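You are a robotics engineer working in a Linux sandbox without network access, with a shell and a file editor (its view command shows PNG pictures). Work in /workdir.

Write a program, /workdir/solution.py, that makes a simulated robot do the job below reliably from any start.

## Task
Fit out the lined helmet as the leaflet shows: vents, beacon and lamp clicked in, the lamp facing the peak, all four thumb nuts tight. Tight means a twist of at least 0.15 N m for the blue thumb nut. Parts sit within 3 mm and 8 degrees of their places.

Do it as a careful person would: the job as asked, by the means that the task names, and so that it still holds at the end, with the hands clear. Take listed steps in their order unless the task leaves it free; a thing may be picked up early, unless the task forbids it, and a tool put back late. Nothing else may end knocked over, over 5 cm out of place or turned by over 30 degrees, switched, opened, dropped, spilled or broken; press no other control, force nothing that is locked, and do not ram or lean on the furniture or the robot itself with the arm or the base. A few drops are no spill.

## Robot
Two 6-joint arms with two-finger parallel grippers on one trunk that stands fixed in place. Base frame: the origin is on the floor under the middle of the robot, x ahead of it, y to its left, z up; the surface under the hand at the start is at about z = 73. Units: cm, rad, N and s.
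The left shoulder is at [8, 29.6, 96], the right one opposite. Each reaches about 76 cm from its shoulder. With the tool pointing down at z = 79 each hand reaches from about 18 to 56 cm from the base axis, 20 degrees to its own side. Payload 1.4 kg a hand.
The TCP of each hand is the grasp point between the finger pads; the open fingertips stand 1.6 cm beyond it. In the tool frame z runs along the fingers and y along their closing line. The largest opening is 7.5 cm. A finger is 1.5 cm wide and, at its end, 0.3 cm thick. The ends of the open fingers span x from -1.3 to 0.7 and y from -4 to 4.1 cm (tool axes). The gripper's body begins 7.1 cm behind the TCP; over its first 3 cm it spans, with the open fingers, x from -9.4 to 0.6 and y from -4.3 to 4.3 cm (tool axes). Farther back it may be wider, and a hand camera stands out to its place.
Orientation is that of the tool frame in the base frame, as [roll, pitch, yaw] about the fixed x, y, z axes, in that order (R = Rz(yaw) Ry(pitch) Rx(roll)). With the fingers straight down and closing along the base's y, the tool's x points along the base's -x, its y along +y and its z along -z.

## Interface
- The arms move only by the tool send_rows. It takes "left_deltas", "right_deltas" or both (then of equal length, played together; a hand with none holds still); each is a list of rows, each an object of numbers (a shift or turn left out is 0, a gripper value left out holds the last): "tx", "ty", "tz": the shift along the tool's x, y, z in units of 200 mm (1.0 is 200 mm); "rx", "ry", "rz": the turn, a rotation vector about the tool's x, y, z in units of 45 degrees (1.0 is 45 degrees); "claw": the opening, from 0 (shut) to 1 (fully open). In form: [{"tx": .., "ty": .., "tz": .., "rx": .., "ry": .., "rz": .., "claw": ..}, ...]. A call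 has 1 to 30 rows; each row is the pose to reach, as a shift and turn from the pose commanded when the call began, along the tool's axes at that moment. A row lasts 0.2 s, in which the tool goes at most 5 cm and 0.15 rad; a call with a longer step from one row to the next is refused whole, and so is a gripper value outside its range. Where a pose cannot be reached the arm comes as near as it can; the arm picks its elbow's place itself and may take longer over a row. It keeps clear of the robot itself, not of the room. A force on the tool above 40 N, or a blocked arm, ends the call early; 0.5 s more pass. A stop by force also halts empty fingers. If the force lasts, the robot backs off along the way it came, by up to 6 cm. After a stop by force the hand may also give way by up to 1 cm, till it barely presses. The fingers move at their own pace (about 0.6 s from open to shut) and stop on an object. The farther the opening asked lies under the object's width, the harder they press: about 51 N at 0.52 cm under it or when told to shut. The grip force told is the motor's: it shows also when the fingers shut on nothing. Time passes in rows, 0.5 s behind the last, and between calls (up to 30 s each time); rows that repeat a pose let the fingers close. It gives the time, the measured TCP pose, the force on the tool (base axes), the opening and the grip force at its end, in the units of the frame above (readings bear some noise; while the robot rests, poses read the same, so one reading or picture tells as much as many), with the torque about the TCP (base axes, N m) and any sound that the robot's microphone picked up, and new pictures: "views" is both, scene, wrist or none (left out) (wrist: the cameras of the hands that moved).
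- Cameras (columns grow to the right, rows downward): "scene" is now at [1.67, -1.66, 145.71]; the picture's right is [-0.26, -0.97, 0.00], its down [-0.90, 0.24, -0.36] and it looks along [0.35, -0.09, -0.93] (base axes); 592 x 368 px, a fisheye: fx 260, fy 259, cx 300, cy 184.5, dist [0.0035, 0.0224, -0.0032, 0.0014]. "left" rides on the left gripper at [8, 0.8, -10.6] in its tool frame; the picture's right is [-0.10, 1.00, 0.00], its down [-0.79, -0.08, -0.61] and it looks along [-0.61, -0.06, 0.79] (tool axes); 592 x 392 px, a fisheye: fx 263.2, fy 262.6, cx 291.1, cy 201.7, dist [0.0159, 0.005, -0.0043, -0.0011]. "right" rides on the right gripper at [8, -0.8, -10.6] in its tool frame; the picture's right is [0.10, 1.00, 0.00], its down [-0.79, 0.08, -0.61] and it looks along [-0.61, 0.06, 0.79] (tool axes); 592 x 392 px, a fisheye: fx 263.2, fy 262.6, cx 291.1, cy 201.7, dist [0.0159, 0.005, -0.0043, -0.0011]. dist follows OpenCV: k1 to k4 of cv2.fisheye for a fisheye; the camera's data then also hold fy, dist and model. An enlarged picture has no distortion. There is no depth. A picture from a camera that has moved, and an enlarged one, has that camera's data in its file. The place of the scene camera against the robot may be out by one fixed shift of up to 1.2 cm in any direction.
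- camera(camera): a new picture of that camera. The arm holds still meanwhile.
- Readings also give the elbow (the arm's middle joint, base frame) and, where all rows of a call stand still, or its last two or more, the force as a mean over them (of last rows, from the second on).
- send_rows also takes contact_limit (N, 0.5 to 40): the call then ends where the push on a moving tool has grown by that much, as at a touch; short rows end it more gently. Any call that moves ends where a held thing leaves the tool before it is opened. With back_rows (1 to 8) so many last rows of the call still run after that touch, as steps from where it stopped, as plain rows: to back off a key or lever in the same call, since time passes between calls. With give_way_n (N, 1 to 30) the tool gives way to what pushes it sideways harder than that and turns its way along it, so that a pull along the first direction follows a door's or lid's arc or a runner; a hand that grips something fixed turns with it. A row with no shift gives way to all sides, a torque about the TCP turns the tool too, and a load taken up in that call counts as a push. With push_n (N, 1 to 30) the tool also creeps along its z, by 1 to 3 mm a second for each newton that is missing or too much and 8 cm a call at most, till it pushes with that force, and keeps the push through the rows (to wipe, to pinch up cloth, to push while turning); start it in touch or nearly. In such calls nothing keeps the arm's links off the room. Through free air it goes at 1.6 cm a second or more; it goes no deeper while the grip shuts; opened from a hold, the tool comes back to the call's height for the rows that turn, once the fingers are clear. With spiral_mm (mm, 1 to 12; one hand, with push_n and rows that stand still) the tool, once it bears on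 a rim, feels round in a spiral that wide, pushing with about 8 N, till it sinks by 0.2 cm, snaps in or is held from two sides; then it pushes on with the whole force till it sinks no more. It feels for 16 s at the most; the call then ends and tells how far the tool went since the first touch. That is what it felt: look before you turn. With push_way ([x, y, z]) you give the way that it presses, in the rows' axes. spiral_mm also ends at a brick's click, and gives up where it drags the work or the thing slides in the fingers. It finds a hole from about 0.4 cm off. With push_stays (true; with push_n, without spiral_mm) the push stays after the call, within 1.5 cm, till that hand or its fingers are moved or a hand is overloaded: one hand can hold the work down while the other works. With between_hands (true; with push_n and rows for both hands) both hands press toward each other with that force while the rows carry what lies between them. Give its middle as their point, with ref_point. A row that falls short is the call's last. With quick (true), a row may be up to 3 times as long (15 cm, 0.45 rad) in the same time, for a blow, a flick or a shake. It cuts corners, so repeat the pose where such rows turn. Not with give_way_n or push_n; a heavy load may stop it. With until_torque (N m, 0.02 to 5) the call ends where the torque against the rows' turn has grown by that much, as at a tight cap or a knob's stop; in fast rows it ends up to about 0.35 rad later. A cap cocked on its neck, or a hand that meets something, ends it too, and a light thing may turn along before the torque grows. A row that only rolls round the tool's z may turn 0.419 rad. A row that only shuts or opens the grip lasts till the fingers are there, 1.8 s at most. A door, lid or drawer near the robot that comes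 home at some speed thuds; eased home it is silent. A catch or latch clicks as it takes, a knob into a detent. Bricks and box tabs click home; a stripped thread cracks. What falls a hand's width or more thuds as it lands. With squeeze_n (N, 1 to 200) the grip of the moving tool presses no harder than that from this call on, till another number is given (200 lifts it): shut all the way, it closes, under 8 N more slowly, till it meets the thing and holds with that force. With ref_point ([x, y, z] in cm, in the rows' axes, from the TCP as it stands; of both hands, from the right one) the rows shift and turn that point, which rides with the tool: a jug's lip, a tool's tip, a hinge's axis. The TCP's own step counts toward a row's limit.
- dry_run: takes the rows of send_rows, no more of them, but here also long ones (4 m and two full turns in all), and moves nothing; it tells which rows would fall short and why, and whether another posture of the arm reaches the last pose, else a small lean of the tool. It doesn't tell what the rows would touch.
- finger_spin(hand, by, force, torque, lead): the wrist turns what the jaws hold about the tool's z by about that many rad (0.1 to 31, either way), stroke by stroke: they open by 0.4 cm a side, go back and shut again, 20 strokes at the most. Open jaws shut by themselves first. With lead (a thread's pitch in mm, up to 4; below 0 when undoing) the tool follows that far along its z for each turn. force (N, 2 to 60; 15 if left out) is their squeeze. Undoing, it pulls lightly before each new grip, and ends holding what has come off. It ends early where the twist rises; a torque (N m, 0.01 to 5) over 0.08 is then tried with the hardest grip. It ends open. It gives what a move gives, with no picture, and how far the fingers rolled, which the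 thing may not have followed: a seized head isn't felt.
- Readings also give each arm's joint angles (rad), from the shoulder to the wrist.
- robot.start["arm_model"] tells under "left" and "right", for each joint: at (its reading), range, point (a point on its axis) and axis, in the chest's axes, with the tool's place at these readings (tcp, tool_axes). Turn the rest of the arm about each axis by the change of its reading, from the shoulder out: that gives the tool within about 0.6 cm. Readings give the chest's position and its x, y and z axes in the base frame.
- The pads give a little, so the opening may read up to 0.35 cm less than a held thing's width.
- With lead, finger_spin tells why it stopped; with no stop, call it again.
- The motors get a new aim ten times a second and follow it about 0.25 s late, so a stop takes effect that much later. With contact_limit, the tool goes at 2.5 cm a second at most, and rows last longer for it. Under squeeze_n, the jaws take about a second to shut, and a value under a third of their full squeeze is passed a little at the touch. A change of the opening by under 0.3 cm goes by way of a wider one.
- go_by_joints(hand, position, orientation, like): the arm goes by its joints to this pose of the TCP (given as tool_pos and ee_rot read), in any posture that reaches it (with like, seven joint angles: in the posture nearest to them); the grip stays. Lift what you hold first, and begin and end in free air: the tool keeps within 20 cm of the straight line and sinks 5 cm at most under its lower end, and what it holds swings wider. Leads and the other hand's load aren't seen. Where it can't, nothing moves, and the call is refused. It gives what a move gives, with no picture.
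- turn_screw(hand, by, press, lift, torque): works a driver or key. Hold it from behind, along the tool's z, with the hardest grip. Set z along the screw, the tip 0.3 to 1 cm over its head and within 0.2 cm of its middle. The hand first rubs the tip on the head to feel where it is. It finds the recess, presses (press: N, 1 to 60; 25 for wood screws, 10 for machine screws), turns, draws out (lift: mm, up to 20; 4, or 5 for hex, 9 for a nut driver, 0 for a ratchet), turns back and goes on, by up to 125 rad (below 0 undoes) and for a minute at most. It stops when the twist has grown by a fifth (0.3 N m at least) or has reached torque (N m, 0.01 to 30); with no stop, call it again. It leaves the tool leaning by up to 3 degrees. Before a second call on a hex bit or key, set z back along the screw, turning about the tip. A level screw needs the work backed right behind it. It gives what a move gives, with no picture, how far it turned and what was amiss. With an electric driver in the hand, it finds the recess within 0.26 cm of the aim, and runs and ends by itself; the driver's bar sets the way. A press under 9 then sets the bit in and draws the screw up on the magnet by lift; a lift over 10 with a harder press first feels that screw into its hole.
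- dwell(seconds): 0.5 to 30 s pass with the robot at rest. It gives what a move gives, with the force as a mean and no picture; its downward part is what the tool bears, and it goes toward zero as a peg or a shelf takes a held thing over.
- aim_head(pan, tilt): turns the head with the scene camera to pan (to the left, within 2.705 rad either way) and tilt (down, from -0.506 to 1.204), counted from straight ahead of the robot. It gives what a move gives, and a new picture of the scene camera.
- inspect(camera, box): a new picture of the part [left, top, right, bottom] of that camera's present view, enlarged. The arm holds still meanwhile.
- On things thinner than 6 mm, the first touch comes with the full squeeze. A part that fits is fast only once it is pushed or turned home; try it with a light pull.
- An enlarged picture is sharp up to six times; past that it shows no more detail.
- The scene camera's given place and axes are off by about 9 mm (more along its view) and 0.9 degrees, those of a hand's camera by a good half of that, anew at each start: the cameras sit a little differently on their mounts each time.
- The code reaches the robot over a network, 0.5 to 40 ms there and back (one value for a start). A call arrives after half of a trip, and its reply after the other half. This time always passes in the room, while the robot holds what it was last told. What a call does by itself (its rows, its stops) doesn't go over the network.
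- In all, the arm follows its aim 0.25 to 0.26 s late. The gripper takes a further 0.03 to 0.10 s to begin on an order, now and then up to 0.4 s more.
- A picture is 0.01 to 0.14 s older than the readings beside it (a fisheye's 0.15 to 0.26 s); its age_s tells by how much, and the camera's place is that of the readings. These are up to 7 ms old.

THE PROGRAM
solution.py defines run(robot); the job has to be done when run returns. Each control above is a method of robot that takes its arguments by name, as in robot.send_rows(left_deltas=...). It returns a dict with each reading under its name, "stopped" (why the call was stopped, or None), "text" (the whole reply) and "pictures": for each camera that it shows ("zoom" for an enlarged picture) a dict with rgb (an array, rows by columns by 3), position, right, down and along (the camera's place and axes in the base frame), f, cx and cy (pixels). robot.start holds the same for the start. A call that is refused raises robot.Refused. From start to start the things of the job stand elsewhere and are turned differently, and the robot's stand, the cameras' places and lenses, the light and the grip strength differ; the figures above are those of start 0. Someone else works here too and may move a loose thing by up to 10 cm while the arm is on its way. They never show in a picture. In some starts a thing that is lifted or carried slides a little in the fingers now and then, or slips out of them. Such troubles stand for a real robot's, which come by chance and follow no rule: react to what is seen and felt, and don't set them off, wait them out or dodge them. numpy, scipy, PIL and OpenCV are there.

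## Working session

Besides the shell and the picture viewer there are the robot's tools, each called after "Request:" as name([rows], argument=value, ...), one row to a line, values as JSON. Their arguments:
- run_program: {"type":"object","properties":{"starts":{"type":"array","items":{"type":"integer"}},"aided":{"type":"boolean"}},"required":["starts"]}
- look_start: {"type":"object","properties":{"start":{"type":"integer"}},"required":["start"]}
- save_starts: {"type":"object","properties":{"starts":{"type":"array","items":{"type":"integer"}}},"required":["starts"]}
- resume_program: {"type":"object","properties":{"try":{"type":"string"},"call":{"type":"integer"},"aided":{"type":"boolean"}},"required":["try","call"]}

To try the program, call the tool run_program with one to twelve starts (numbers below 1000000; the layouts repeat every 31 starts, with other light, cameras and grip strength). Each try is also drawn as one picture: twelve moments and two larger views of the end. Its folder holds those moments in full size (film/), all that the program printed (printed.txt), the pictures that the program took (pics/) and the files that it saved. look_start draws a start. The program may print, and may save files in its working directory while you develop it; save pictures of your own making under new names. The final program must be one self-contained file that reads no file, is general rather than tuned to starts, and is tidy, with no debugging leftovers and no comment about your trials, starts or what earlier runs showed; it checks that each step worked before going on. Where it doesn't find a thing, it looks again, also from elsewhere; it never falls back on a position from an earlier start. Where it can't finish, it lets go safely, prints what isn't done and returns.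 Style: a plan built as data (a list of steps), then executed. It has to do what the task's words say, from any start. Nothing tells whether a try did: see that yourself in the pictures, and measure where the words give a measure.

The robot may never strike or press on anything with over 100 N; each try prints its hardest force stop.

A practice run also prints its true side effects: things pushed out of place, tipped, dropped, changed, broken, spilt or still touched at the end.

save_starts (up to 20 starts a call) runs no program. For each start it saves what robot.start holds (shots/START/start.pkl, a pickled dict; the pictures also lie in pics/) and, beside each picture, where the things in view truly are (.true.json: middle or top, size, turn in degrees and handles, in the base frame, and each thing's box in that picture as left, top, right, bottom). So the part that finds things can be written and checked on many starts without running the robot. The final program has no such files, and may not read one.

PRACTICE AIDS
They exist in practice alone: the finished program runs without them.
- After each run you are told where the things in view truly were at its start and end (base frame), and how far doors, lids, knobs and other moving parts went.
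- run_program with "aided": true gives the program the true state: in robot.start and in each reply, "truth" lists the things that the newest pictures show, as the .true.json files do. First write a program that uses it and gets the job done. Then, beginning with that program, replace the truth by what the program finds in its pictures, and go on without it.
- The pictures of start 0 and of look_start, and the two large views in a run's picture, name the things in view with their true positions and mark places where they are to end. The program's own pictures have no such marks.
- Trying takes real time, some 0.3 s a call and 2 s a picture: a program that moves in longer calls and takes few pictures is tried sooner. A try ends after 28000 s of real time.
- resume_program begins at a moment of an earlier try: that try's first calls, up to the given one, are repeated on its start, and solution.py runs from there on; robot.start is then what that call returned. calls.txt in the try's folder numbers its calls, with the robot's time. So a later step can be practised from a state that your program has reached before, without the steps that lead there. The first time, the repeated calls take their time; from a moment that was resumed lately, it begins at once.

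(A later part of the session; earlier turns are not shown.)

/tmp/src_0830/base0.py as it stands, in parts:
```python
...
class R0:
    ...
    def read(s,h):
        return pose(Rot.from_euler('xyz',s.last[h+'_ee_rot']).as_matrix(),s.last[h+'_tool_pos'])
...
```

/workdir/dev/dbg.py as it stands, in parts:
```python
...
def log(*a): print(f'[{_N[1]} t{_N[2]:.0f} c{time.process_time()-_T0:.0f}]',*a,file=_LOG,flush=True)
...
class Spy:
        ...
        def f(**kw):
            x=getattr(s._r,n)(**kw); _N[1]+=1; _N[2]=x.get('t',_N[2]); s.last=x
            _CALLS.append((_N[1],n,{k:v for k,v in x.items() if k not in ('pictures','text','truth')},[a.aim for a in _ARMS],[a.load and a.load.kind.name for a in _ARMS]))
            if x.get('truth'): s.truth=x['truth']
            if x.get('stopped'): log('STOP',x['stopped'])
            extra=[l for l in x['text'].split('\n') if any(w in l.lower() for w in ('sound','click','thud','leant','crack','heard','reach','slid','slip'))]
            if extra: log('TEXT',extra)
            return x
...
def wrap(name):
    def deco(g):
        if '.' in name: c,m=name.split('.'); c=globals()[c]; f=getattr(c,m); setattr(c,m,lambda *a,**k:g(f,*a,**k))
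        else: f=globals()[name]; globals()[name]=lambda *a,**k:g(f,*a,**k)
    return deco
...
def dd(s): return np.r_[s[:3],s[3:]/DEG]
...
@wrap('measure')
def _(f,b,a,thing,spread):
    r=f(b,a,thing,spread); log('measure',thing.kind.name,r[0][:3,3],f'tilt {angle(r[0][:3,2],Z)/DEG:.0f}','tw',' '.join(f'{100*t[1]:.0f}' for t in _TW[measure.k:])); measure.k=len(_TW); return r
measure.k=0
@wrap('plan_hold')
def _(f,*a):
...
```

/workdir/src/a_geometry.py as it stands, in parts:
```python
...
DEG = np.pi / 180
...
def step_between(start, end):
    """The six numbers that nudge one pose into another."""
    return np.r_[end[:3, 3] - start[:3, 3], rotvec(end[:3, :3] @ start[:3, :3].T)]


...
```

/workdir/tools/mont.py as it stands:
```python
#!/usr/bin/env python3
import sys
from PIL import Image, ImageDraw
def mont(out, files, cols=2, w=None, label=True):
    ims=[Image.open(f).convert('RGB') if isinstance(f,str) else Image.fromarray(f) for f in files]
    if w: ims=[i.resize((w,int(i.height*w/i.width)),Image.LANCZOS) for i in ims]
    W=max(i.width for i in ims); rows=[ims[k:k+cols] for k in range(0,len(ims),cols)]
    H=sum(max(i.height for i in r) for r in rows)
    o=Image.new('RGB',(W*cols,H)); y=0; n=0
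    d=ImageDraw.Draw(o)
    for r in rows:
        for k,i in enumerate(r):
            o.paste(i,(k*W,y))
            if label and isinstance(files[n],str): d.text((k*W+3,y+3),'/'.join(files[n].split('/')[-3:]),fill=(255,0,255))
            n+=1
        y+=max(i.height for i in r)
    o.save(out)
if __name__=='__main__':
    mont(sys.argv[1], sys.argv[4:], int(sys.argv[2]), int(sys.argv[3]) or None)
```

Request:
run_program(starts=[124,94,126,127,129,131,133,134,136,137,138,139])

```text
start 124: the program ran to its end; ended at 1819 s after 1164 calls; force stops 0; side effects: none; picture: runs/024_start124/film.png
truly, at the start (base frame, cm): lamp rail middle [43.0, -31.8, 74.4], turned -87.0 degrees; helmet peak middle [47.5, -18.2, 75.7], turned -90.0 degrees; vent plug middle [26.5, 42.0, 75.1], turned -21.0 degrees; vent plug middle [40.8, 49.9, 73.9], turned 13.0 degrees; vent plug middle [44.6, 28.3, 75.1], turned 101.0 degrees; vent plug middle [52.8, 48.2, 73.9], turned -101.0 degrees; red beacon middle [57.3, 17.6, 74.7], turned 63.0 degrees; blue thumb nut middle [24.5, -33.0, 73.7], turned -163.0 degrees; blue thumb nut middle [47.3, -10.7, 74.9], turned -177.0 degrees; blue thumb nut middle [23.2, 6.5, 73.7], turned -170.0 degrees; blue thumb nut middle [51.0, -7.0, 74.9], turned -106.0 degrees; helmet lamp middle [21.3, 25.1, 74.9], turned -119.0 degrees; lined helmet middle [42.5, 10.0, 81.9], turned -90.0 degrees; helmet kit board middle [40.0, 8.0, 74.4], turned -90.0 degrees
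truly, at the end (base frame, cm): lamp rail middle [42.4, 10.3, 88.2], turned 84.0 degrees; helmet peak middle [41.1, -2.3, 87.5], turned -95.0 degrees; vent plug middle [36.9, 8.0, 87.4], turned 155.0 degrees; vent plug middle [47.8, 13.0, 87.4], turned -15.0 degrees; vent plug middle [47.2, 7.0, 87.4], turned -26.0 degrees; vent plug middle [37.4, 14.0, 87.4], turned 40.0 degrees; red beacon middle [43.2, 19.6, 88.3], turned 161.0 degrees; blue thumb nut middle [45.2, 1.0, 87.9], turned 120.0 degrees; blue thumb nut middle [42.7, 14.5, 89.4], turned 67.0 degrees; blue thumb nut middle [37.6, 1.7, 87.9], turned 144.0 degrees; blue thumb nut middle [41.9, 6.1, 89.4], turned -121.0 degrees; helmet lamp middle [42.4, 10.1, 89.8], turned -95.0 degrees; lined helmet middle [42.3, 10.3, 81.9], turned -96.0 degrees; helmet kit board middle [40.0, 8.0, 74.4], turned -90.0 degrees
NOT DONE click in the beacon

start 94: the program ran to its end; ended at 2101 s after 1373 calls; force stops 0; side effects: none; picture: runs/024_start94/film.png
truly, at the start (base frame, cm): lamp rail middle [43.5, -53.1, 73.4], turned -10.0 degrees; helmet peak middle [59.5, -33.8, 75.7], turned -169.0 degrees; vent plug middle [35.2, 19.9, 75.1], turned 125.0 degrees; vent plug middle [69.0, 7.3, 73.9], turned 12.0 degrees; vent plug middle [48.6, 32.9, 73.9], turned 46.0 degrees; red beacon middle [49.0, 27.1, 75.8], turned 8.0 degrees; blue thumb nut middle [32.4, -43.6, 73.7], turned -141.0 degrees; blue thumb nut middle [38.5, -9.0, 74.9], turned 109.0 degrees; blue thumb nut middle [32.3, -9.0, 73.7], turned -23.0 degrees; blue thumb nut middle [33.6, -33.4, 73.7], turned -161.0 degrees; helmet lamp middle [49.6, 12.7, 76.1], turned 164.0 degrees; lined helmet middle [52.5,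 -5.0, 81.9], turned -90.0 degrees; helmet kit board middle [50.0, -7.0, 74.4], turned -90.0 degrees
truly, at the end (base frame, cm): lamp rail middle [52.4, -5.5, 88.2], turned 89.0 degrees; helmet peak middle [52.3, -18.1, 87.5], turned -91.0 degrees; vent plug middle [57.6, -2.3, 87.4], turned 48.0 degrees; vent plug middle [47.2, -8.1, 87.4], turned -25.0 degrees; vent plug middle [57.6, -8.3, 87.4], turned 135.0 degrees; vent plug middle [47.2, -2.1, 87.3], turned -116.0 degrees; red beacon middle [52.5, 4.0, 88.1], turned 75.0 degrees; blue thumb nut middle [48.5, -14.4, 87.9], turned -155.0 degrees; blue thumb nut middle [52.4, -1.2, 89.4], turned 110.0 degrees; blue thumb nut middle [52.3, -9.6, 89.4], turned -146.0 degrees; blue thumb nut middle [56.1, -14.5, 87.9], turned -170.0 degrees; helmet lamp middle [52.4, -5.6, 89.8], turned -90.0 degrees

start 126: the program ran to its end; ended at 2279 s after 1451 calls; force stops 0; side effects: none; picture: runs/024_start126/film.png
truly, at the start (base frame, cm): lamp rail middle [37.6, -44.9, 74.6], turned -116.0 degrees; helmet peak middle [49.8, -38.1, 75.7], turned -178.0 degrees; vent plug middle [54.7, 32.7, 73.9], turned 73.0 degrees; vent plug middle [64.4, 16.9, 73.9], turned -62.0 degrees; vent plug middle [63.8, 28.8, 73.9], turned 148.0 degrees; red beacon middle [34.4, 20.6, 75.6], turned 91.0 degrees; blue thumb nut middle [26.4, -36.7, 73.7], turned 54.0 degrees; blue thumb nut middle [31.6, -24.6, 74.9], turned -90.0 degrees; blue thumb nut middle [31.4, -15.7, 74.9], turned 13.0 degrees; helmet lamp middle [31.6, 7.1, 76.1], turned 8.0 degrees; lined helmet middle [47.5, -5.0, 81.9], turned -90.0 degrees; helmet kit board middle [45.0, -7.0, 74.4], turned -90.0 degrees
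truly, at the end (base frame, cm): lamp rail middle [47.3, -5.4, 88.2], turned -88.0 degrees; helmet peak middle [47.8, -18.0, 87.5], turned -88.0 degrees; vent plug middle [52.5, -2.0, 87.4], turned -25.0 degrees; vent plug middle [52.6, -8.0, 87.4], turned 28.0 degrees; vent plug middle [42.2, -8.3, 87.5], turned -117.0 degrees; vent plug middle [42.1, -2.3, 87.4], turned 133.0 degrees; red beacon middle [47.1, 4.1, 88.4], turned 132.0 degrees; blue thumb nut middle [51.4, -14.3, 87.9], turned 120.0 degrees; blue thumb nut middle [47.3, -1.2, 89.4], turned 34.0 degrees; blue thumb nut middle [43.8, -14.5, 87.9], turned 103.0 degrees; blue thumb nut middle [47.5, -9.6, 89.4], turned 11.0 degrees; helmet lamp middle [47.3, -5.5, 89.9], turned -89.0 degrees; lined helmet middle [47.4, -5.4, 81.9], turned -88.0 degrees
NOT DONE click in the near front vent
NOT DONE click in the beacon
NOT DONE click in the lamp, facing the peak

start 127: the program ran to its end; ended at 2741 s after 2361 calls; force stops 0; side effects: none; picture: runs/024_start127/film.png
truly, at the start (base frame, cm): lamp rail middle [33.4, -15.1, 74.6], turned 95.0 degrees; helmet peak middle [52.5, -28.2, 75.7], turned -90.0 degrees; vent plug middle [34.1, 26.7, 75.1], turned -142.0 degrees; vent plug middle [26.6, 3.7, 73.9], turned 11.0 degrees; vent plug middle [37.2, 20.8, 75.3], turned -50.0 degrees; red beacon middle [35.7, 37.5, 74.7], turned 142.0 degrees; blue thumb nut middle [28.1, -2.4, 73.7], turned 131.0 degrees; blue thumb nut middle [26.6, -33.2, 73.7], turned -111.0 degrees; blue thumb nut middle [43.7, -41.2, 74.1], turned -18.0 degrees; helmet lamp middle [29.9, 21.5, 76.1], turned -171.0 degrees; lined helmet middle [47.5, 0.0, 81.9], turned -90.0 degrees; helmet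 kit board middle [45.0, -2.0, 74.4], turned -90.0 degrees
truly, at the end (base frame, cm): lamp rail middle [41.1, -20.1, 74.6], turned 88.0 degrees; helmet peak middle [47.0, -13.0, 87.5], turned -92.0 degrees; vent plug middle [52.8, 2.6, 87.5], turned -100.0 degrees; vent plug middle [52.5, -3.4, 87.4], turned 151.0 degrees; vent plug middle [42.4, 3.0, 87.4], turned -21.0 degrees; vent plug middle [42.1, -3.0, 87.4], turned 5.0 degrees; red beacon middle [47.7, 9.0, 88.3], turned 67.0 degrees; blue thumb nut middle [43.3, -9.2, 87.9], turned 32.0 degrees; blue thumb nut middle [28.1, -2.4, 73.7], turned 131.0 degrees; blue thumb nut middle [50.9, -9.5, 87.9], turned 154.0 degrees; blue thumb nut middle [43.7, -41.2, 74.1], turned -18.0 degrees; helmet lamp middle [29.9, 21.5, 76.1], turned -171.0 degrees
NOT DONE click in the far rear vent
NOT DONE click in the beacon
NOT DONE lay the rail on its studs

start 129: the program ran to its end; ended at 1718 s after 1151 calls; force stops 0; side effects: none; picture: runs/024_start129/film.png
truly, at the start (base frame, cm): lamp rail middle [38.8, -38.0, 73.4], turned -12.0 degrees; helmet peak middle [52.5, -18.2, 75.7], turned -90.0 degrees; vent plug middle [44.2, 37.5, 75.1], turned 101.0 degrees; vent plug middle [30.3, 30.1, 75.1], turned 113.0 degrees; vent plug middle [43.9, 27.3, 75.1], turned 106.0 degrees; vent plug middle [26.6, 15.0, 73.9], turned 167.0 degrees; red beacon middle [33.3, 22.3, 75.9], turned 47.0 degrees; blue thumb nut middle [32.5, -25.7, 74.9], turned -97.0 degrees; blue thumb nut middle [46.1, -7.7, 74.9], turned 81.0 degrees; blue thumb nut middle [27.9, -21.4, 73.7], turned 81.0 degrees; blue thumb nut middle [52.8, -8.2, 74.9], turned -52.0 degrees; helmet lamp middle [60.0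, 45.2, 76.1], turned 23.0 degrees; lined helmet middle [47.5, 10.0, 81.9], turned -90.0 degrees; helmet kit board middle [45.0, 8.0, 74.4], turned -90.0 degrees
truly, at the end (base frame, cm): lamp rail middle [47.5, 9.4, 88.2], turned -91.0 degrees; helmet peak middle [47.4, -3.3, 87.5], turned -91.0 degrees; vent plug middle [52.7, 6.5, 87.4], turned 65.0 degrees; vent plug middle [42.3, 6.6, 87.4], turned -3.0 degrees; vent plug middle [52.8, 12.5, 87.4], turned 63.0 degrees; vent plug middle [42.4, 12.6, 87.3], turned 7.0 degrees; red beacon middle [47.7, 18.7, 88.1], turned 74.0 degrees; blue thumb nut middle [51.3, 0.3, 87.9], turned -56.0 degrees; blue thumb nut middle [47.5, 5.1, 89.4], turned -27.0 degrees; blue thumb nut middle [43.7, 0.4, 87.9], turned -6.0 degrees; blue thumb nut middle [47.6, 13.5, 89.4], turned -161.0 degrees; helmet lamp middle [47.5, 9.2, 89.8], turned -91.0 degrees; lined helmet middle [47.6, 9.3, 81.9], turned -91.0 degrees

start 131: the program ran to its end; ended at 1794 s after 1147 calls; force stops 0; side effects: none; picture: runs/024_start131/film.png
truly, at the start (base frame, cm): lamp rail middle [52.0, -40.8, 73.4], turned 140.0 degrees; helmet peak middle [52.0, -19.8, 75.7], turned 162.0 degrees; vent plug middle [63.3, 35.9, 73.9], turned 116.0 degrees; vent plug middle [62.5, 9.7, 73.9], turned 88.0 degrees; vent plug middle [30.4, 17.2, 75.1], turned 3.0 degrees; vent plug middle [39.0, 42.0, 74.3], turned 7.0 degrees; red beacon middle [53.5, 46.2, 74.4], turned -151.0 degrees; blue thumb nut middle [31.6, -30.2, 74.9], turned 37.0 degrees; blue thumb nut middle [39.6, -12.4, 74.9], turned -154.0 degrees; blue thumb nut middle [29.0, -35.5, 73.7], turned -174.0 degrees; blue thumb nut middle [40.3, -22.4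, 74.9], turned 35.0 degrees; helmet lamp middle [34.7, 32.1, 76.1], turned 10.0 degrees; lined helmet middle [47.5, 5.0, 81.9], turned -90.0 degrees; helmet kit board middle [45.0, 3.0, 74.4], turned -90.0 degrees
truly, at the end (base frame, cm): lamp rail middle [47.2, 5.5, 88.2], turned -95.0 degrees; helmet peak middle [46.2, -7.1, 87.5], turned -95.0 degrees; vent plug middle [41.8, 3.2, 87.3], turned 14.0 degrees; vent plug middle [52.2, 2.3, 87.4], turned 76.0 degrees; vent plug middle [52.7, 8.2, 87.4], turned -87.0 degrees; vent plug middle [42.4, 9.2, 87.5], turned 170.0 degrees; red beacon middle [48.1, 14.9, 88.2], turned 140.0 degrees; blue thumb nut middle [50.2, -3.8, 87.9], turned -55.0 degrees; blue thumb nut middle [47.6, 9.7, 89.4], turned 136.0 degrees; blue thumb nut middle [46.9, 1.3, 89.4], turned 140.0 degrees; blue thumb nut middle [42.7, -3.1, 87.9], turned -26.0 degrees; helmet lamp middle [47.2, 5.4, 89.8], turned -96.0 degrees; lined helmet middle [47.3, 5.5, 81.9], turned -95.0 degrees

start 133: the program ran to its end; ended at 2244 s after 1572 calls; force stops 0; side effects: none; picture: runs/024_start133/film.png
truly, at the start (base frame, cm): lamp rail middle [54.4, -35.4, 74.6], turned 32.0 degrees; helmet peak middle [55.0, -20.9, 75.7], turned -46.0 degrees; vent plug middle [45.4, 25.8, 75.3], turned -5.0 degrees; vent plug middle [35.6, 29.5, 75.1], turned -120.0 degrees; vent plug middle [44.3, 40.7, 75.1], turned 23.0 degrees; blue thumb nut middle [38.0, -7.0, 74.9], turned -74.0 degrees; blue thumb nut middle [33.0, -33.3, 73.7], turned 84.0 degrees; blue thumb nut middle [46.0, -32.6, 74.9], turned 155.0 degrees; blue thumb nut middle [36.4, -37.4, 73.7], turned -164.0 degrees; helmet lamp middle [32.5, 16.6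, 74.9], turned -15.0 degrees; lined helmet middle [52.5, 5.0, 81.9], turned -90.0 degrees; helmet kit board middle [50.0, 3.0, 74.4], turned -90.0 degrees
truly, at the end (base frame, cm): lamp rail middle [52.3, 4.9, 88.2], turned -90.0 degrees; helmet peak middle [52.2, -7.8, 87.5], turned -90.0 degrees; vent plug middle [47.1, 8.1, 87.4], turned 110.0 degrees; vent plug middle [57.5, 8.0, 87.4], turned 146.0 degrees; vent plug middle [57.4, 2.0, 87.4], turned -177.0 degrees; vent plug middle [47.0, 2.1, 87.4], turned 11.0 degrees; red beacon middle [52.3, 14.3, 88.2], turned 88.0 degrees; blue thumb nut middle [52.3, 9.1, 89.4], turned -163.0 degrees; blue thumb nut middle [48.4, -4.1, 87.9], turned 103.0 degrees; blue thumb nut middle [56.0, -4.2, 87.9], turned 73.0 degrees; blue thumb nut middle [52.2, 0.7, 89.4], turned -110.0 degrees; helmet lamp middle [52.3, 4.7, 89.9], turned -90.0 degrees

start 134: the program ran to its end; ended at 1745 s after 1151 calls; force stops 0; side effects: none; picture: runs/024_start134/film.png
truly, at the start (base frame, cm): lamp rail middle [22.2, -13.0, 73.4], turned 88.0 degrees; helmet peak middle [46.6, -31.8, 75.7], turned 157.0 degrees; vent plug middle [44.5, 32.8, 73.9], turned 58.0 degrees; vent plug middle [54.9, 28.9, 75.1], turned 133.0 degrees; vent plug middle [28.3, 8.0, 75.1], turned 70.0 degrees; vent plug middle [29.1, 26.8, 75.1], turned 77.0 degrees; red beacon middle [30.4, 34.5, 74.4], turned -7.0 degrees; blue thumb nut middle [25.2, -46.3, 73.7], turned -102.0 degrees; blue thumb nut middle [46.4, -43.2, 74.9], turned -25.0 degrees; blue thumb nut middle [32.1, -46.4, 73.7], turned 85.0 degrees; blue thumb nut middle [34.7, -24.7, 74.9], turned -174.0 degrees; helmet lamp middle [51.5, 13.8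, 76.1], turned -12.0 degrees; lined helmet middle [42.5, -5.0, 81.9], turned -90.0 degrees; helmet kit board middle [40.0, -7.0, 74.4], turned -90.0 degrees
truly, at the end (base frame, cm): lamp rail middle [42.3, -5.2, 88.2], turned 90.0 degrees; helmet peak middle [42.3, -18.0, 87.5], turned -90.0 degrees; vent plug middle [37.1, -8.1, 87.4], turned -81.0 degrees; vent plug middle [37.1, -2.1, 87.3], turned 5.0 degrees; vent plug middle [47.5, -8.1, 87.4], turned 0.0 degrees; vent plug middle [47.5, -2.1, 87.4], turned -16.0 degrees; red beacon middle [42.3, 4.1, 88.1], turned -153.0 degrees; blue thumb nut middle [42.3, -1.1, 89.4], turned 4.0 degrees; blue thumb nut middle [42.3, -9.5, 89.4], turned -135.0 degrees; blue thumb nut middle [46.1, -14.3, 87.9], turned 150.0 degrees; blue thumb nut middle [38.5, -14.3, 87.9], turned 115.0 degrees; helmet lamp middle [42.3, -5.4, 89.8], turned -90.0 degrees; lined helmet middle [42.3, -5.3, 81.9], turned -90.0 degrees

start 136: the program ran to its end; ended at 1984 s after 1256 calls; force stops 0; side effects: none; picture: runs/024_start136/film.png
truly, at the start (base frame, cm): lamp rail middle [32.0, -39.0, 74.6], turned -90.0 degrees; helmet peak middle [42.9, -37.1, 75.7], turned -167.0 degrees; vent plug middle [52.1, 20.7, 73.9], turned 177.0 degrees; vent plug middle [51.4, -15.9, 73.9], turned 4.0 degrees; vent plug middle [21.1, 10.0, 75.1], turned 95.0 degrees; vent plug middle [52.0, 0.6, 73.9], turned -28.0 degrees; red beacon middle [65.8, 14.2, 74.7], turned -33.0 degrees; blue thumb nut middle [17.7, -41.7, 73.7], turned 100.0 degrees; blue thumb nut middle [36.0, -49.1, 74.9], turned -87.0 degrees; blue thumb nut middle [19.4, -53.2, 73.7], turned 156.0 degrees; blue thumb nut middle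 [21.1, -26.8, 74.9], turned 13.0 degrees; helmet lamp middle [20.4, 15.1, 76.1], turned -69.0 degrees; lined helmet middle [37.5, -10.0, 81.9], turned -90.0 degrees; helmet kit board middle [35.0, -12.0, 74.4], turned -90.0 degrees; helmet leaflet middle [65.9, -35.6, 86.3], turned -87.0 degrees
truly, at the end (base frame, cm): lamp rail middle [37.3, -10.1, 88.2], turned 88.0 degrees; helmet peak middle [37.0, -22.8, 87.5], turned -92.0 degrees; vent plug middle [32.0, -12.8, 87.4], turned 58.0 degrees; vent plug middle [42.6, -7.1, 87.4], turned 9.0 degrees; vent plug middle [32.2, -6.8, 87.5], turned -109.0 degrees; vent plug middle [42.4, -13.1, 87.4], turned -57.0 degrees; red beacon middle [37.6, -0.7, 88.4], turned -133.0 degrees; blue thumb nut middle [33.2, -19.0, 87.9], turned 25.0 degrees; blue thumb nut middle [37.4, -5.9, 89.4], turned 6.0 degrees; blue thumb nut middle [37.2, -14.3, 89.4], turned 168.0 degrees; blue thumb nut middle [40.8, -19.2, 87.9], turned -63.0 degrees; helmet lamp middle [16.6, 15.2, 74.7], turned -86.0 degrees; lined helmet middle [37.3, -10.1, 81.9], turned -92.0 degrees; helmet kit board middle [35.0, -12.0, 74.4], turned -90.0 degrees
NOT DONE click in the beacon
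NOT DONE click in the lamp, facing the peak

start 137: the program ran to its end; ended at 1432 s after 936 calls; force stops 0; side effects: none; picture: runs/024_start137/film.png
truly, at the start (base frame, cm): lamp rail middle [25.7, -29.4, 74.6], turned 42.0 degrees; helmet peak middle [43.5, -10.4, 75.7], turned -93.0 degrees; vent plug middle [24.2, 34.0, 75.1], turned 102.0 degrees; vent plug middle [22.3, 38.8, 75.1], turned 167.0 degrees; vent plug middle [45.2, 27.6, 75.1], turned 94.0 degrees; vent plug middle [36.6, 30.1, 75.1], turned 88.0 degrees; red beacon middle [21.3, 45.2, 75.9], turned 167.0 degrees; blue thumb nut middle [17.2, 3.4, 73.7], turned -92.0 degrees; blue thumb nut middle [16.7, -28.4, 73.7], turned -92.0 degrees; blue thumb nut middle [21.2, -17.5, 74.9], turned -178.0 degrees; blue thumb nut middle [36.6, -32.2, 73.7], turned -54.0 degrees; helmet lamp middle [53.0, 42.3, 74.9], turned -86.0 degrees; lined helmet middle [37.5, 10.0, 81.9], turned -90.0 degrees; helmet leaflet middle [72.7, -16.2, 86.3], turned -106.0 degrees; helmet kit board middle [35.0, 8.0, 74.4], turned -90.0 degrees
truly, at the end (base frame, cm): lamp rail middle [37.6, 10.2, 88.2], turned 88.0 degrees; helmet peak middle [37.2, -2.6, 87.2], turned -92.0 degrees; vent plug middle [32.4, 7.5, 87.4], turned 81.0 degrees; vent plug middle [32.6, 13.5, 87.4], turned 37.0 degrees; vent plug middle [42.8, 7.2, 87.3], turned -10.0 degrees; vent plug middle [43.0, 13.1, 87.4], turned 78.0 degrees; red beacon middle [38.0, 19.5, 88.2], turned -109.0 degrees; blue thumb nut middle [17.4, -1.4, 73.7], turned -101.0 degrees; blue thumb nut middle [16.8, -32.4, 73.7], turned -107.0 degrees; blue thumb nut middle [37.8, 14.3, 89.4], turned -176.0 degrees; blue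 thumb nut middle [37.5, 5.9, 89.4], turned 3.0 degrees; helmet lamp middle [37.6, 10.0, 89.8], turned -92.0 degrees; lined helmet middle [37.7, 10.1, 81.9], turned -92.0 degrees; helmet kit board middle [35.0, 8.0, 74.4], turned -90.0 degrees
NOT DONE screw the peak's far thumb nut tight
NOT DONE screw the peak's near thumb nut tight

start 138: the program ran to its end; ended at 2363 s after 1572 calls; force stops 0; side effects: none; picture: runs/024_start138/film.png
truly, at the start (base frame, cm): lamp rail middle [38.7, -44.1, 74.3], turned 112.0 degrees; helmet peak middle [62.5, -38.2, 75.7], turned -90.0 degrees; vent plug middle [69.4, 20.4, 75.1], turned 171.0 degrees; vent plug middle [55.0, 13.3, 75.5], turned -91.0 degrees; vent plug middle [74.3, -0.9, 73.9], turned 177.0 degrees; vent plug middle [50.4, 8.4, 75.1], turned 27.0 degrees; red beacon middle [53.8, 24.6, 75.9], turned -132.0 degrees; blue thumb nut middle [46.5, -39.1, 74.9], turned -8.0 degrees; blue thumb nut middle [48.5, -47.6, 74.9], turned 108.0 degrees; blue thumb nut middle [42.2, -23.5, 74.9], turned 110.0 degrees; blue thumb nut middle [60.9, -46.5, 74.9], turned -152.0 degrees; helmet lamp middle [36.5, -7.1, 74.7], turned -87.0 degrees; lined helmet middle [57.5, -10.0, 81.9], turned -90.0 degrees; helmet kit board middle [55.0, -12.0, 74.4], turned -90.0 degrees
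truly, at the end (base frame, cm): lamp rail middle [57.6, -10.6, 88.2], turned -90.0 degrees; helmet peak middle [57.5, -23.3, 87.5], turned -90.0 degrees; vent plug middle [62.8, -7.5, 87.4], turned -176.0 degrees; vent plug middle [52.4, -7.4, 87.4], turned -125.0 degrees; vent plug middle [52.3, -13.4, 87.3], turned 138.0 degrees; vent plug middle [62.7, -13.5, 87.3], turned 17.0 degrees; red beacon middle [57.6, -1.2, 88.2], turned -152.0 degrees; blue thumb nut middle [61.3, -19.7, 87.9], turned 1.0 degrees; blue thumb nut middle [53.7, -19.6, 87.9], turned 133.0 degrees; blue thumb nut middle [57.5, -14.9, 89.4], turned 94.0 degrees; blue thumb nut middle [57.6, -6.5, 89.4], turned -115.0 degrees; helmet lamp middle [57.6, -10.8, 89.8], turned -90.0 degrees

start 139: the program ran to its end; ended at 1771 s after 1115 calls; force stops 0; side effects: none; picture: runs/024_start139/film.png
truly, at the start (base frame, cm): lamp rail middle [31.8, -42.0, 74.3], turned -88.0 degrees; helmet peak middle [43.4, -35.0, 75.7], turned -158.0 degrees; vent plug middle [23.2, 25.8, 75.1], turned 164.0 degrees; vent plug middle [27.2, 39.8, 73.9], turned -109.0 degrees; vent plug middle [23.1, 34.8, 75.1], turned -88.0 degrees; red beacon middle [36.1, 37.6, 74.7], turned 75.0 degrees; blue thumb nut middle [24.2, -10.0, 74.9], turned -100.0 degrees; blue thumb nut middle [42.3, -21.9, 74.9], turned -114.0 degrees; blue thumb nut middle [37.0, -24.1, 74.9], turned -177.0 degrees; blue thumb nut middle [23.4, -16.2, 74.9], turned 91.0 degrees; helmet lamp middle [30.6, 19.9, 76.1], turned 88.0 degrees; lined helmet middle [37.5, 0.0, 81.9], turned -90.0 degrees; helmet kit board middle [35.0, -2.0, 74.4], turned -90.0 degrees
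truly, at the end (base frame, cm): lamp rail middle [37.5, -0.3, 88.2], turned 87.0 degrees; helmet peak middle [36.8, -13.0, 87.5], turned -94.0 degrees; vent plug middle [32.2, -2.8, 87.4], turned -15.0 degrees; vent plug middle [32.5, 3.2, 87.3], turned -155.0 degrees; vent plug middle [42.9, 2.6, 87.3], turned 78.0 degrees; vent plug middle [42.5, -3.4, 87.4], turned -76.0 degrees; red beacon middle [38.1, 9.1, 88.2], turned 35.0 degrees; blue thumb nut middle [33.2, -9.1, 87.9], turned 61.0 degrees; blue thumb nut middle [37.8, 3.9, 89.4], turned 152.0 degrees; blue thumb nut middle [37.3, -4.5, 89.4], turned 158.0 degrees; blue thumb nut middle [40.8, -9.5, 87.9], turned 130.0 degrees; helmet lamp middle [37.5, -0.4, 89.8], turned -94.0 degrees; lined helmet middle [37.5, -0.3, 81.9], turned -94.0 degrees
```

```bash
cd /workdir; for s in 124 94 126 127 129 131 133 134 136 137 138 139; do echo "== $s"; grep -E "PRINT|REPRESS|STOP|CRASH" runs/024_start$s/log.txt | cut -c1-150 | sed 's/ c[0-9]*\]/]/' ; done
```

```text
== 124
[276 t406] PRINT click in the beacon: _() missing 1 required positional argument: 'spread'
[276 t406] CRASH Traceback (most recent call last):
[284 t413] REPRESS
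[286 t418] PRINT click in the beacon: _() missing 1 required positional argument: 'spread'
[286 t418] CRASH Traceback (most recent call last):
[295 t426] REPRESS
[297 t431] PRINT click in the beacon: _() missing 1 required positional argument: 'spread'
[297 t431] CRASH Traceback (most recent call last):
[306 t440] REPRESS
[308 t445] PRINT click in the beacon: _() missing 1 required positional argument: 'spread'
[308 t445] CRASH Traceback (most recent call last):
[308 t445] PRINT NOT DONE click in the beacon
[360 t504] PRINT lay the rail on its studs: _() missing 1 required positional argument: 'spread'
[360 t504] CRASH Traceback (most recent call last):
[399 t555] PRINT screw the rail's rear thumb nut tight: _() missing 1 required positional argument: 'spread'
[399 t555] CRASH Traceback (most recent call last):
[555 t820] PRINT screw the rail's front thumb nut tight: _() missing 1 required positional argument: 'spread'
[555 t820] CRASH Traceback (most recent call last):
[743 t1132] PRINT lay the peak on its studs: _() missing 1 required positional argument: 'spread'
[743 t1132] CRASH Traceback (most recent call last):
[785 t1181] PRINT screw the peak's far thumb nut tight: _() missing 1 required positional argument: 'spread'
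[785 t1181] CRASH Traceback (most recent call last):
[961 t1490] PRINT screw the peak's near thumb nut tight: _() missing 1 required positional argument: 'spread'
[961 t1490] CRASH Traceback (most recent call last):
== 94
[457 t728] PRINT lay the rail on its studs: _() missing 1 required positional argument: 'spread'
[457 t728] CRASH Traceback (most recent call last):
[495 t775] PRINT screw the rail's rear thumb nut tight: _() missing 1 required positional argument: 'spread'
[495 t775] CRASH Traceback (most recent call last):
[694 t1078] PRINT screw the rail's front thumb nut tight: _() missing 1 required positional argument: 'spread'
[694 t1078] CRASH Traceback (most recent call last):
[924 t1422] PRINT lay the peak on its studs: _() missing 1 required positional argument: 'spread'
[924 t1422] CRASH Traceback (most recent call last):
[962 t1467] PRINT screw the peak's far thumb nut tight: _() missing 1 required positional argument: 'spread'
[962 t1467] CRASH Traceback (most recent call last):
[1186 t1799] PRINT screw the peak's near thumb nut tight: _() missing 1 required positional argument: 'spread'
[1186 t1799] CRASH Traceback (most recent call last):
== 126
[261 t412] PRINT click in the near front vent: the vent has moved
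[314 t477] PRINT click in the near front vent: _() missing 1 required positional argument: 'spread'
[314 t477] CRASH Traceback (most recent call last):
[322 t483] REPRESS
[324 t490] PRINT click in the near front vent: _() missing 1 required positional argument: 'spread'
[324 t490] CRASH Traceback (most recent call last):
[331 t496] REPRESS
[333 t501] PRINT click in the near front vent: _() missing 1 required positional argument: 'spread'
[333 t501] CRASH Traceback (most recent call last):
[333 t501] PRINT NOT DONE click in the near front vent
[452 t701] PRINT click in the beacon: _() missing 1 required positional argument: 'spread'
[452 t701] CRASH Traceback (most recent call last):
[460 t708] REPRESS
[462 t716] PRINT click in the beacon: _() missing 1 required positional argument: 'spread'
[462 t716] CRASH Traceback (most recent call last):
[472 t725] REPRESS
[474 t732] PRINT click in the beacon: _() missing 1 required positional argument: 'spread'
[474 t732] CRASH Traceback (most recent call last):
[484 t742] REPRESS
[486 t749] PRINT click in the beacon: _() missing 1 required positional argument: 'spread'
[486 t749] CRASH Traceback (most recent call last):
[486 t749] PRINT NOT DONE click in the beacon
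[527 t803] PRINT lay the rail on its studs: _() missing 1 required positional argument: 'spread'
[527 t803] CRASH Traceback (most recent call last):
[543 t825] PRINT screw the rail's rear thumb nut tight: the thumb nut has moved
[584 t884] PRINT screw the rail's rear thumb nut tight: _() missing 1 required positional argument: 'spread'
[584 t884] CRASH Traceback (most recent call last):
[801 t1234] PRINT screw the rail's front thumb nut tight: _() missing 1 required positional argument: 'spread'
[801 t1234] CRASH Traceback (most recent call last):
[1021 t1576] PRINT lay the peak on its studs: _() missing 1 required positional argument: 'spread'
[1021 t1576] CRASH Traceback (most recent call last):
[1070 t1638] PRINT screw the peak's far thumb nut tight: _() missing 1 required positional argument: 'spread'
[1070 t1638] CRASH Traceback (most recent call last):
[1230 t1914] PRINT screw the peak's near thumb nut tight: _() missing 1 required positional argument: 'spread'
[1230 t1914] CRASH Traceback (most recent call last):
[1410 t2217] PRINT click in the lamp, facing the peak: _() missing 1 required positional argument: 'spread'
[1410 t2217] CRASH Traceback (most recent call last):
[1419 t2226] REPRESS
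[1421 t2232] PRINT click in the lamp, facing the peak: _() missing 1 required positional argument: 'spread'
[1421 t2232] CRASH Traceback (most recent call last):
[1430 t2243] REPRESS
[1433 t2250] PRINT click in the lamp, facing the peak: _() missing 1 required positional argument: 'spread'
[1433 t2250] CRASH Traceback (most recent call last):
[1442 t2260] REPRESS
[1444 t2267] PRINT click in the lamp, facing the peak: _() missing 1 required positional argument: 'spread'
[1444 t2267] CRASH Traceback (most recent call last):
[1444 t2267] PRINT NOT DONE click in the lamp, facing the peak
== 127
[283 t509] PRINT click in the far rear vent: _() missing 1 required positional argument: 'spread'
[283 t509] CRASH Traceback (most recent call last):
[291 t516] REPRESS
[293 t522] PRINT click in the far rear vent: _() missing 1 required positional argument: 'spread'
[293 t522] CRASH Traceback (most recent call last):
[300 t529] REPRESS
[303 t536] PRINT click in the far rear vent: _() missing 1 required positional argument: 'spread'
[303 t536] CRASH Traceback (most recent call last):
[310 t542] REPRESS
[312 t548] PRINT click in the far rear vent: _() missing 1 required positional argument: 'spread'
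[312 t548] CRASH Traceback (most recent call last):
[312 t548] PRINT NOT DONE click in the far rear vent
[478 t801] PRINT click in the beacon: _() missing 1 required positional argument: 'spread'
[478 t801] CRASH Traceback (most recent call last):
[488 t811] REPRESS
[490 t816] PRINT click in the beacon: _() missing 1 required positional argument: 'spread'
[490 t816] CRASH Traceback (most recent call last):
[500 t826] REPRESS
[502 t832] PRINT click in the beacon: _() missing 1 required positional argument: 'spread'
[502 t832] CRASH Traceback (most recent call last):
[511 t841] REPRESS
[513 t846] PRINT click in the beacon: _() missing 1 required positional argument: 'spread'
[513 t846] CRASH Traceback (most recent call last):
[513 t846] PRINT NOT DONE click in the beacon
[857 t1142] PRINT lay the rail on its studs: no hand can take the rail
[1229 t1468] PRINT lay the rail on its studs: no hand can take the rail
[1571 t1750] PRINT lay the rail on its studs: no hand can take the rail
[1940 t2068] PRINT lay the rail on its studs: no hand can take the rail
[1940 t2068] PRINT NOT DONE lay the rail on its studs
[1976 t2120] PRINT lay the peak on its studs: _() missing 1 required positional argument: 'spread'
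[1976 t2120] CRASH Traceback (most recent call last):
[2043 t2214] PRINT screw the peak's far thumb nut tight: _() missing 1 required positional argument: 'spread'
[2043 t2214] CRASH Traceback (most recent call last):
[2207 t2487] PRINT screw the peak's near thumb nut tight: _() missing 1 required positional argument: 'spread'
[2207 t2487] CRASH Traceback (most recent call last):
== 129
[352 t488] PRINT lay the rail on its studs: _() missing 1 required positional argument: 'spread'
[352 t488] CRASH Traceback (most recent call last):
[398 t545] PRINT screw the rail's rear thumb nut tight: _() missing 1 required positional argument: 'spread'
[398 t545] CRASH Traceback (most recent call last):
[558 t808] PRINT screw the rail's front thumb nut tight: _() missing 1 required positional argument: 'spread'
[558 t808] CRASH Traceback (most recent call last):
[715 t1074] PRINT lay the peak on its studs: _() missing 1 required positional argument: 'spread'
[715 t1074] CRASH Traceback (most recent call last):
[750 t1117] PRINT screw the peak's far thumb nut tight: _() missing 1 required positional argument: 'spread'
[750 t1117] CRASH Traceback (most recent call last):
[970 t1434] PRINT screw the peak's near thumb nut tight: _() missing 1 required positional argument: 'spread'
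[970 t1434] CRASH Traceback (most recent call last):
== 131
[349 t515] PRINT lay the rail on its studs: _() missing 1 required positional argument: 'spread'
[349 t515] CRASH Traceback (most recent call last):
[390 t568] PRINT screw the rail's rear thumb nut tight: _() missing 1 required positional argument: 'spread'
[390 t568] CRASH Traceback (most recent call last):
[549 t841] PRINT screw the rail's front thumb nut tight: _() missing 1 required positional argument: 'spread'
[549 t841] CRASH Traceback (most recent call last):
[753 t1176] PRINT lay the peak on its studs: _() missing 1 required positional argument: 'spread'
[753 t1176] CRASH Traceback (most recent call last):
[791 t1222] PRINT screw the peak's far thumb nut tight: _() missing 1 required positional argument: 'spread'
[791 t1222] CRASH Traceback (most recent call last):
[979 t1514] PRINT screw the peak's near thumb nut tight: _() missing 1 required positional argument: 'spread'
[979 t1514] CRASH Traceback (most recent call last):
== 133
[513 t711] PRINT click in the beacon: the beacon does not go into its seat
[609 t835] PRINT lay the rail on its studs: _() missing 1 required positional argument: 'spread'
[609 t835] CRASH Traceback (most recent call last):
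[658 t896] PRINT screw the rail's rear thumb nut tight: _() missing 1 required positional argument: 'spread'
[658 t896] CRASH Traceback (most recent call last):
[844 t1180] PRINT screw the rail's front thumb nut tight: _() missing 1 required positional argument: 'spread'
[844 t1180] CRASH Traceback (most recent call last):
[1100 t1541] PRINT lay the peak on its studs: _() missing 1 required positional argument: 'spread'
[1100 t1541] CRASH Traceback (most recent call last):
[1134 t1583] PRINT screw the peak's far thumb nut tight: _() missing 1 required positional argument: 'spread'
[1134 t1583] CRASH Traceback (most recent call last):
[1357 t1918] PRINT screw the peak's near thumb nut tight: _() missing 1 required positional argument: 'spread'
[1357 t1918] CRASH Traceback (most recent call last):
== 134
[273 t379] PRINT click in the beacon: the beacon has moved
[291 t403] PRINT click in the beacon: the beacon has moved
[398 t532] PRINT lay the rail on its studs: _() missing 1 required positional argument: 'spread'
[398 t532] CRASH Traceback (most recent call last):
[435 t577] PRINT screw the rail's rear thumb nut tight: _() missing 1 required positional argument: 'spread'
[435 t577] CRASH Traceback (most recent call last):
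[596 t848] PRINT screw the rail's front thumb nut tight: _() missing 1 required positional argument: 'spread'
[596 t848] CRASH Traceback (most recent call last):
[784 t1153] PRINT lay the peak on its studs: _() missing 1 required positional argument: 'spread'
[784 t1153] CRASH Traceback (most recent call last):
[819 t1195] PRINT screw the peak's far thumb nut tight: _() missing 1 required positional argument: 'spread'
[819 t1195] CRASH Traceback (most recent call last):
[980 t1467] PRINT screw the peak's near thumb nut tight: _() missing 1 required positional argument: 'spread'
[980 t1467] CRASH Traceback (most recent call last):
== 136
[346 t516] PRINT click in the beacon: _() missing 1 required positional argument: 'spread'
[346 t516] CRASH Traceback (most recent call last):
[354 t524] REPRESS
[356 t530] PRINT click in the beacon: _() missing 1 required positional argument: 'spread'
[356 t530] CRASH Traceback (most recent call last):
[365 t539] REPRESS
[368 t546] PRINT click in the beacon: _() missing 1 required positional argument: 'spread'
[368 t546] CRASH Traceback (most recent call last):
[377 t556] REPRESS
[379 t562] PRINT click in the beacon: _() missing 1 required positional argument: 'spread'
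[379 t562] CRASH Traceback (most recent call last):
[379 t562] PRINT NOT DONE click in the beacon
[414 t609] PRINT lay the rail on its studs: _() missing 1 required positional argument: 'spread'
[414 t609] CRASH Traceback (most recent call last):
[458 t666] PRINT screw the rail's rear thumb nut tight: _() missing 1 required positional argument: 'spread'
[458 t666] CRASH Traceback (most recent call last):
[629 t946] PRINT screw the rail's front thumb nut tight: _() missing 1 required positional argument: 'spread'
[629 t946] CRASH Traceback (most recent call last):
[810 t1242] PRINT lay the peak on its studs: _() missing 1 required positional argument: 'spread'
[810 t1242] CRASH Traceback (most recent call last):
[853 t1291] PRINT screw the peak's far thumb nut tight: _() missing 1 required positional argument: 'spread'
[853 t1291] CRASH Traceback (most recent call last):
[1013 t1560] PRINT screw the peak's near thumb nut tight: _() missing 1 required positional argument: 'spread'
[1013 t1560] CRASH Traceback (most recent call last):
[1165 t1819] PRINT click in the lamp, facing the peak: the lamp is not made out in the fingers
[1206 t1888] PRINT click in the lamp, facing the peak: the lamp is not made out in the fingers
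[1245 t1957] PRINT click in the lamp, facing the peak: no hand can take the lamp
[1252 t1973] PRINT click in the lamp, facing the peak: no hand can take the lamp
[1252 t1973] PRINT NOT DONE click in the lamp, facing the peak
== 137
[444 t701] PRINT lay the rail on its studs: _() missing 1 required positional argument: 'spread'
[444 t701] CRASH Traceback (most recent call last):
[491 t760] PRINT screw the rail's rear thumb nut tight: _() missing 1 required positional argument: 'spread'
[491 t760] CRASH Traceback (most recent call last):
[662 t1033] PRINT screw the rail's front thumb nut tight: _() missing 1 required positional argument: 'spread'
[662 t1033] CRASH Traceback (most recent call last):
[849 t1336] PRINT lay the peak on its studs: _() missing 1 required positional argument: 'spread'
[849 t1336] CRASH Traceback (most recent call last):
[856 t1343] PRINT screw the peak's far thumb nut tight: no free way for the left arm
[862 t1348] PRINT screw the peak's far thumb nut tight: no free way for the left arm
[868 t1353] PRINT screw the peak's far thumb nut tight: no free way for the left arm
[874 t1358] PRINT screw the peak's far thumb nut tight: no free way for the left arm
[874 t1358] PRINT NOT DONE screw the peak's far thumb nut tight
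[876 t1363] PRINT screw the peak's near thumb nut tight: no free way for the left arm
[882 t1367] PRINT screw the peak's near thumb nut tight: no free way for the left arm
[888 t1372] PRINT screw the peak's near thumb nut tight: no free way for the left arm
[894 t1377] PRINT screw the peak's near thumb nut tight: no free way for the left arm
[894 t1377] PRINT NOT DONE screw the peak's near thumb nut tight
== 138
[597 t974] PRINT lay the rail on its studs: _() missing 1 required positional argument: 'spread'
[597 t974] CRASH Traceback (most recent call last):
[641 t1026] PRINT screw the rail's rear thumb nut tight: _() missing 1 required positional argument: 'spread'
[641 t1026] CRASH Traceback (most recent call last):
[872 t1353] PRINT screw the rail's front thumb nut tight: _() missing 1 required positional argument: 'spread'
[872 t1353] CRASH Traceback (most recent call last):
[1095 t1670] PRINT lay the peak on its studs: _() missing 1 required positional argument: 'spread'
[1095 t1670] CRASH Traceback (most recent call last):
[1136 t1715] PRINT screw the peak's far thumb nut tight: _() missing 1 required positional argument: 'spread'
[1136 t1715] CRASH Traceback (most recent call last):
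[1359 t2033] PRINT screw the peak's near thumb nut tight: _() missing 1 required positional argument: 'spread'
[1359 t2033] CRASH Traceback (most recent call last):
== 139
[351 t532] PRINT lay the rail on its studs: _() missing 1 required positional argument: 'spread'
[351 t532] CRASH Traceback (most recent call last):
[397 t582] PRINT screw the rail's rear thumb nut tight: _() missing 1 required positional argument: 'spread'
[397 t582] CRASH Traceback (most recent call last):
[558 t855] PRINT screw the rail's front thumb nut tight: _() missing 1 required positional argument: 'spread'
[558 t855] CRASH Traceback (most recent call last):
[747 t1167] PRINT lay the peak on its studs: _() missing 1 required positional argument: 'spread'
[747 t1167] CRASH Traceback (most recent call last):
[783 t1212] PRINT screw the peak's far thumb nut tight: _() missing 1 required positional argument: 'spread'
[783 t1212] CRASH Traceback (most recent call last):
[942 t1483] PRINT screw the peak's near thumb nut tight: _() missing 1 required positional argument: 'spread'
[942 t1483] CRASH Traceback (most recent call last):
```

```bash
cd /workdir && python3 - <<'E'
import re
s=open('dev/dbg.py').read()
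s=s.replace("def _(f,b,a,thing,spread):\n    r=f(b,a,thing,spread);","def _(f,b,a,thing,*spread):\n    r=f(b,a,thing,*spread);")
s=s.replace("@wrap('plan_hold')","""@wrap('bear_down')
def _(f,arm,way,forces):
    t=arm.tool; f(arm,way,forces); log('BEAR',way,'got',dd(step_between(t,arm.tool)),'pitch',round(np.arctan2(-t[2,0],-t[2,2])/DEG),'snap' in arm.heard)
@wrap('plan_hold')""")
open('dev/dbg.py','w').write(s)
E
cat tools/lg.sh; cat tools/off.py; W=120 tools/lg.sh 024_start124 . 250 276
```

```text
#!/bin/bash
# lg.sh 018_start4 [regex] [from] [to]
awk -v a=${3:-0} -v b=${4:-99999} '{n=substr($1,2)+0; if($1!~/^\[/)n=m; m=n; if(n>=a&&n<=b)print}' /workdir/runs/$1/log.txt | grep -E "${2:-PRINT|STOP|CRASH|STROKE|END|calib|FIN|thud|reach}" | sed -E 's/ t[0-9]+ c[0-9]+\]/]/; s/ +/ /g; s/\[ /[/g; s/ \]/]/g; s/([ [-])0\.([0-9])/\1.\2/g; s/thumb nut/nut/g' | cut -c1-${W:-200}
import sys,glob,pickle,time; sys.path.insert(0,'/workdir/tools')
exec(compile(''.join(open(f).read() for f in sorted(glob.glob('/workdir/src/[a-z]_*.py'))),'/workdir/solution.py','exec'))
from mont import mont
np.set_printoptions(suppress=True,precision=2,linewidth=200,legacy='1.25')
class Fake: start=pickle.load(open('/workdir/shots/0/start.pkl','rb'))
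def restore(path,robot=None):
    K={k.name:k for k in (VENT,BEACON,NUT,LAMP,RAIL,PEAK)}
    class U(pickle.Unpickler):
        def persistent_load(s,n): return robot if n=='robot' else globals()[n[6:]] if n.startswith('class ') else K[n]
    return U(open(path,'rb')).load()[0]
def pit(T): return round(np.arctan2(-T[2,0],-T[2,2])/DEG)
import json,re
def pic(run,call,frame=np.eye(4)):
    C=[int(l.split()[0]) for l in open(f'/workdir/runs/{run}/calls.txt') if l.strip().endswith('inspect')]
    F=sorted(glob.glob(f'/workdir/runs/{run}/pics/*_zoom.png'),key=lambda f:int(f.split('/')[-1].split('_')[0])); assert len(C)==len(F),(len(C),len(F))
    f=F[C.index(call)]; d=json.load(open(f[:-3]+'json')); d['rgb']=cv2.imread(f)[...,::-1]; return Picture(d,frame)
def cks(run): return sorted(int(re.findall(r'ck(\d+)',f)[0]) for f in glob.glob(f'/workdir/runs/{run}/ck*.pkl'))
def ck(run,call=0): return restore(f"/workdir/runs/{run}/ck{max([c for c in cks(run) if c<=call] or cks(run)[:1])}.pkl")
[250] inch [0. .08 -.21] got [.04 .08 -.24]
[251] refit [-.1 .06 -.02 .1 .63 .12] sup .48 n75 o87
[252] grip [0] {'squeeze': 12} 2.71
[253] grip [0] {} 2.67
[256] refit [-0. 0. -0. 0. 0. 0.] sup .15 n75 o88
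[256] refit [-.3 .03 -.2 -.12 .55 .05] sup .40 n75 o89
[256] refit [-.46 .02 .08 -1.62 4.02 2.] sup .62 n73 o90
[256] refit [-.46 .02 .08 -1.51 3.53 1.71] sup .63 n73 o91
[256] refit [-1.18 -0. -.6 -.47 -105. 1.5] sup .48 n74 o92
[256] refit [-.31 .06 .19 -2.72 17.75 .3] sup .46 n71 o93
[259] refit [-0. -0. -0. -0. 0. 0.] sup .59 n74 o94
[259] refit [-.05 -.02 -.03 .42 -.9 -.11] sup .74 n74 o95
[259] refit [-.08 -.04 .02 1.63 -1.04 .26] sup .76 n74 o96
[259] refit [-.37 -.06 -.38 3.52 -54.51 5.35] sup .43 n76 o97
[259] refit [-.09 -.04 .04 1.42 -.89 -1.08] sup .75 n74 o98
[259] refit [.81 .21 .86 .14 34.87 -2.35] sup .08 n60 o99
[261] helmet [-.03 .15 -.1 -.07 .09 .1] sup .98 n379 o100
[261] offset [.04 .09 -1.17] F [4.4 -2.3 1.1]
[262] inch [.12 .07 0.] got [.12 .1 -.06]
[263] helmet [.03 -.02 0. -.07 .06 -.1] sup .98 n353 o101
[263] offset [-.03 -.02 -1.] F [1.3 -.9 1.2]
[264] inch [-.11 .04 -.57] got [-.08 .03 -.52]
[265] helmet [0. .06 -.09 -.09 .09 .06] sup .97 n317 o102
[265] offset [.04 .01 -.57] F [-7.4 1.4 -.2]
[267] helmet [.05 -.06 -.07 -.1 .06 -0.] sup .98 n306 o103
[267] offset [.04 .01 -.43] F [-.2 -.5 5.]
[273] grip [3.1] {} 3.17
[274] grip [4.8] {} 4.79
[276] PRINT click in the beacon: _() missing 1 required positional argument: 'spread'
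[276] CRASH Traceback (most recent call last):
 File "solution.py", line 2144, in carry_out
 step.skill(bench, *step.details)
 ~~~~~~~~~~^^^^^^^^^^^^^^^^^^^^^^
 File "solution.py", line 2071, in fit_part
 put(bench, arm, transfer.target, seat)
 ~~~^^^^^^^^^^^^^^^^^^^^^^^^^^^^^^^^^^^
 File "solution.py", line 1935, in plug_in
 return leave_fitted(bench, arm, shifted(seat.frame, .4 * Z), .55)
 File "solution.py", line 1899, in leave_fitted
 seen, helmet = measure(bench, arm, thing)
 ~~~~~~~^^^^^^^^^^^^^^^^^^^
 File "solution.py", line 2189, in <lambda>
 else: f=globals()[name]; globals()[name]=lambda *a,**k:g(f,*a,**k)
 ~^^^^^^^^^^
TypeError: _() missing 1 required positional argument: 'spread'
```

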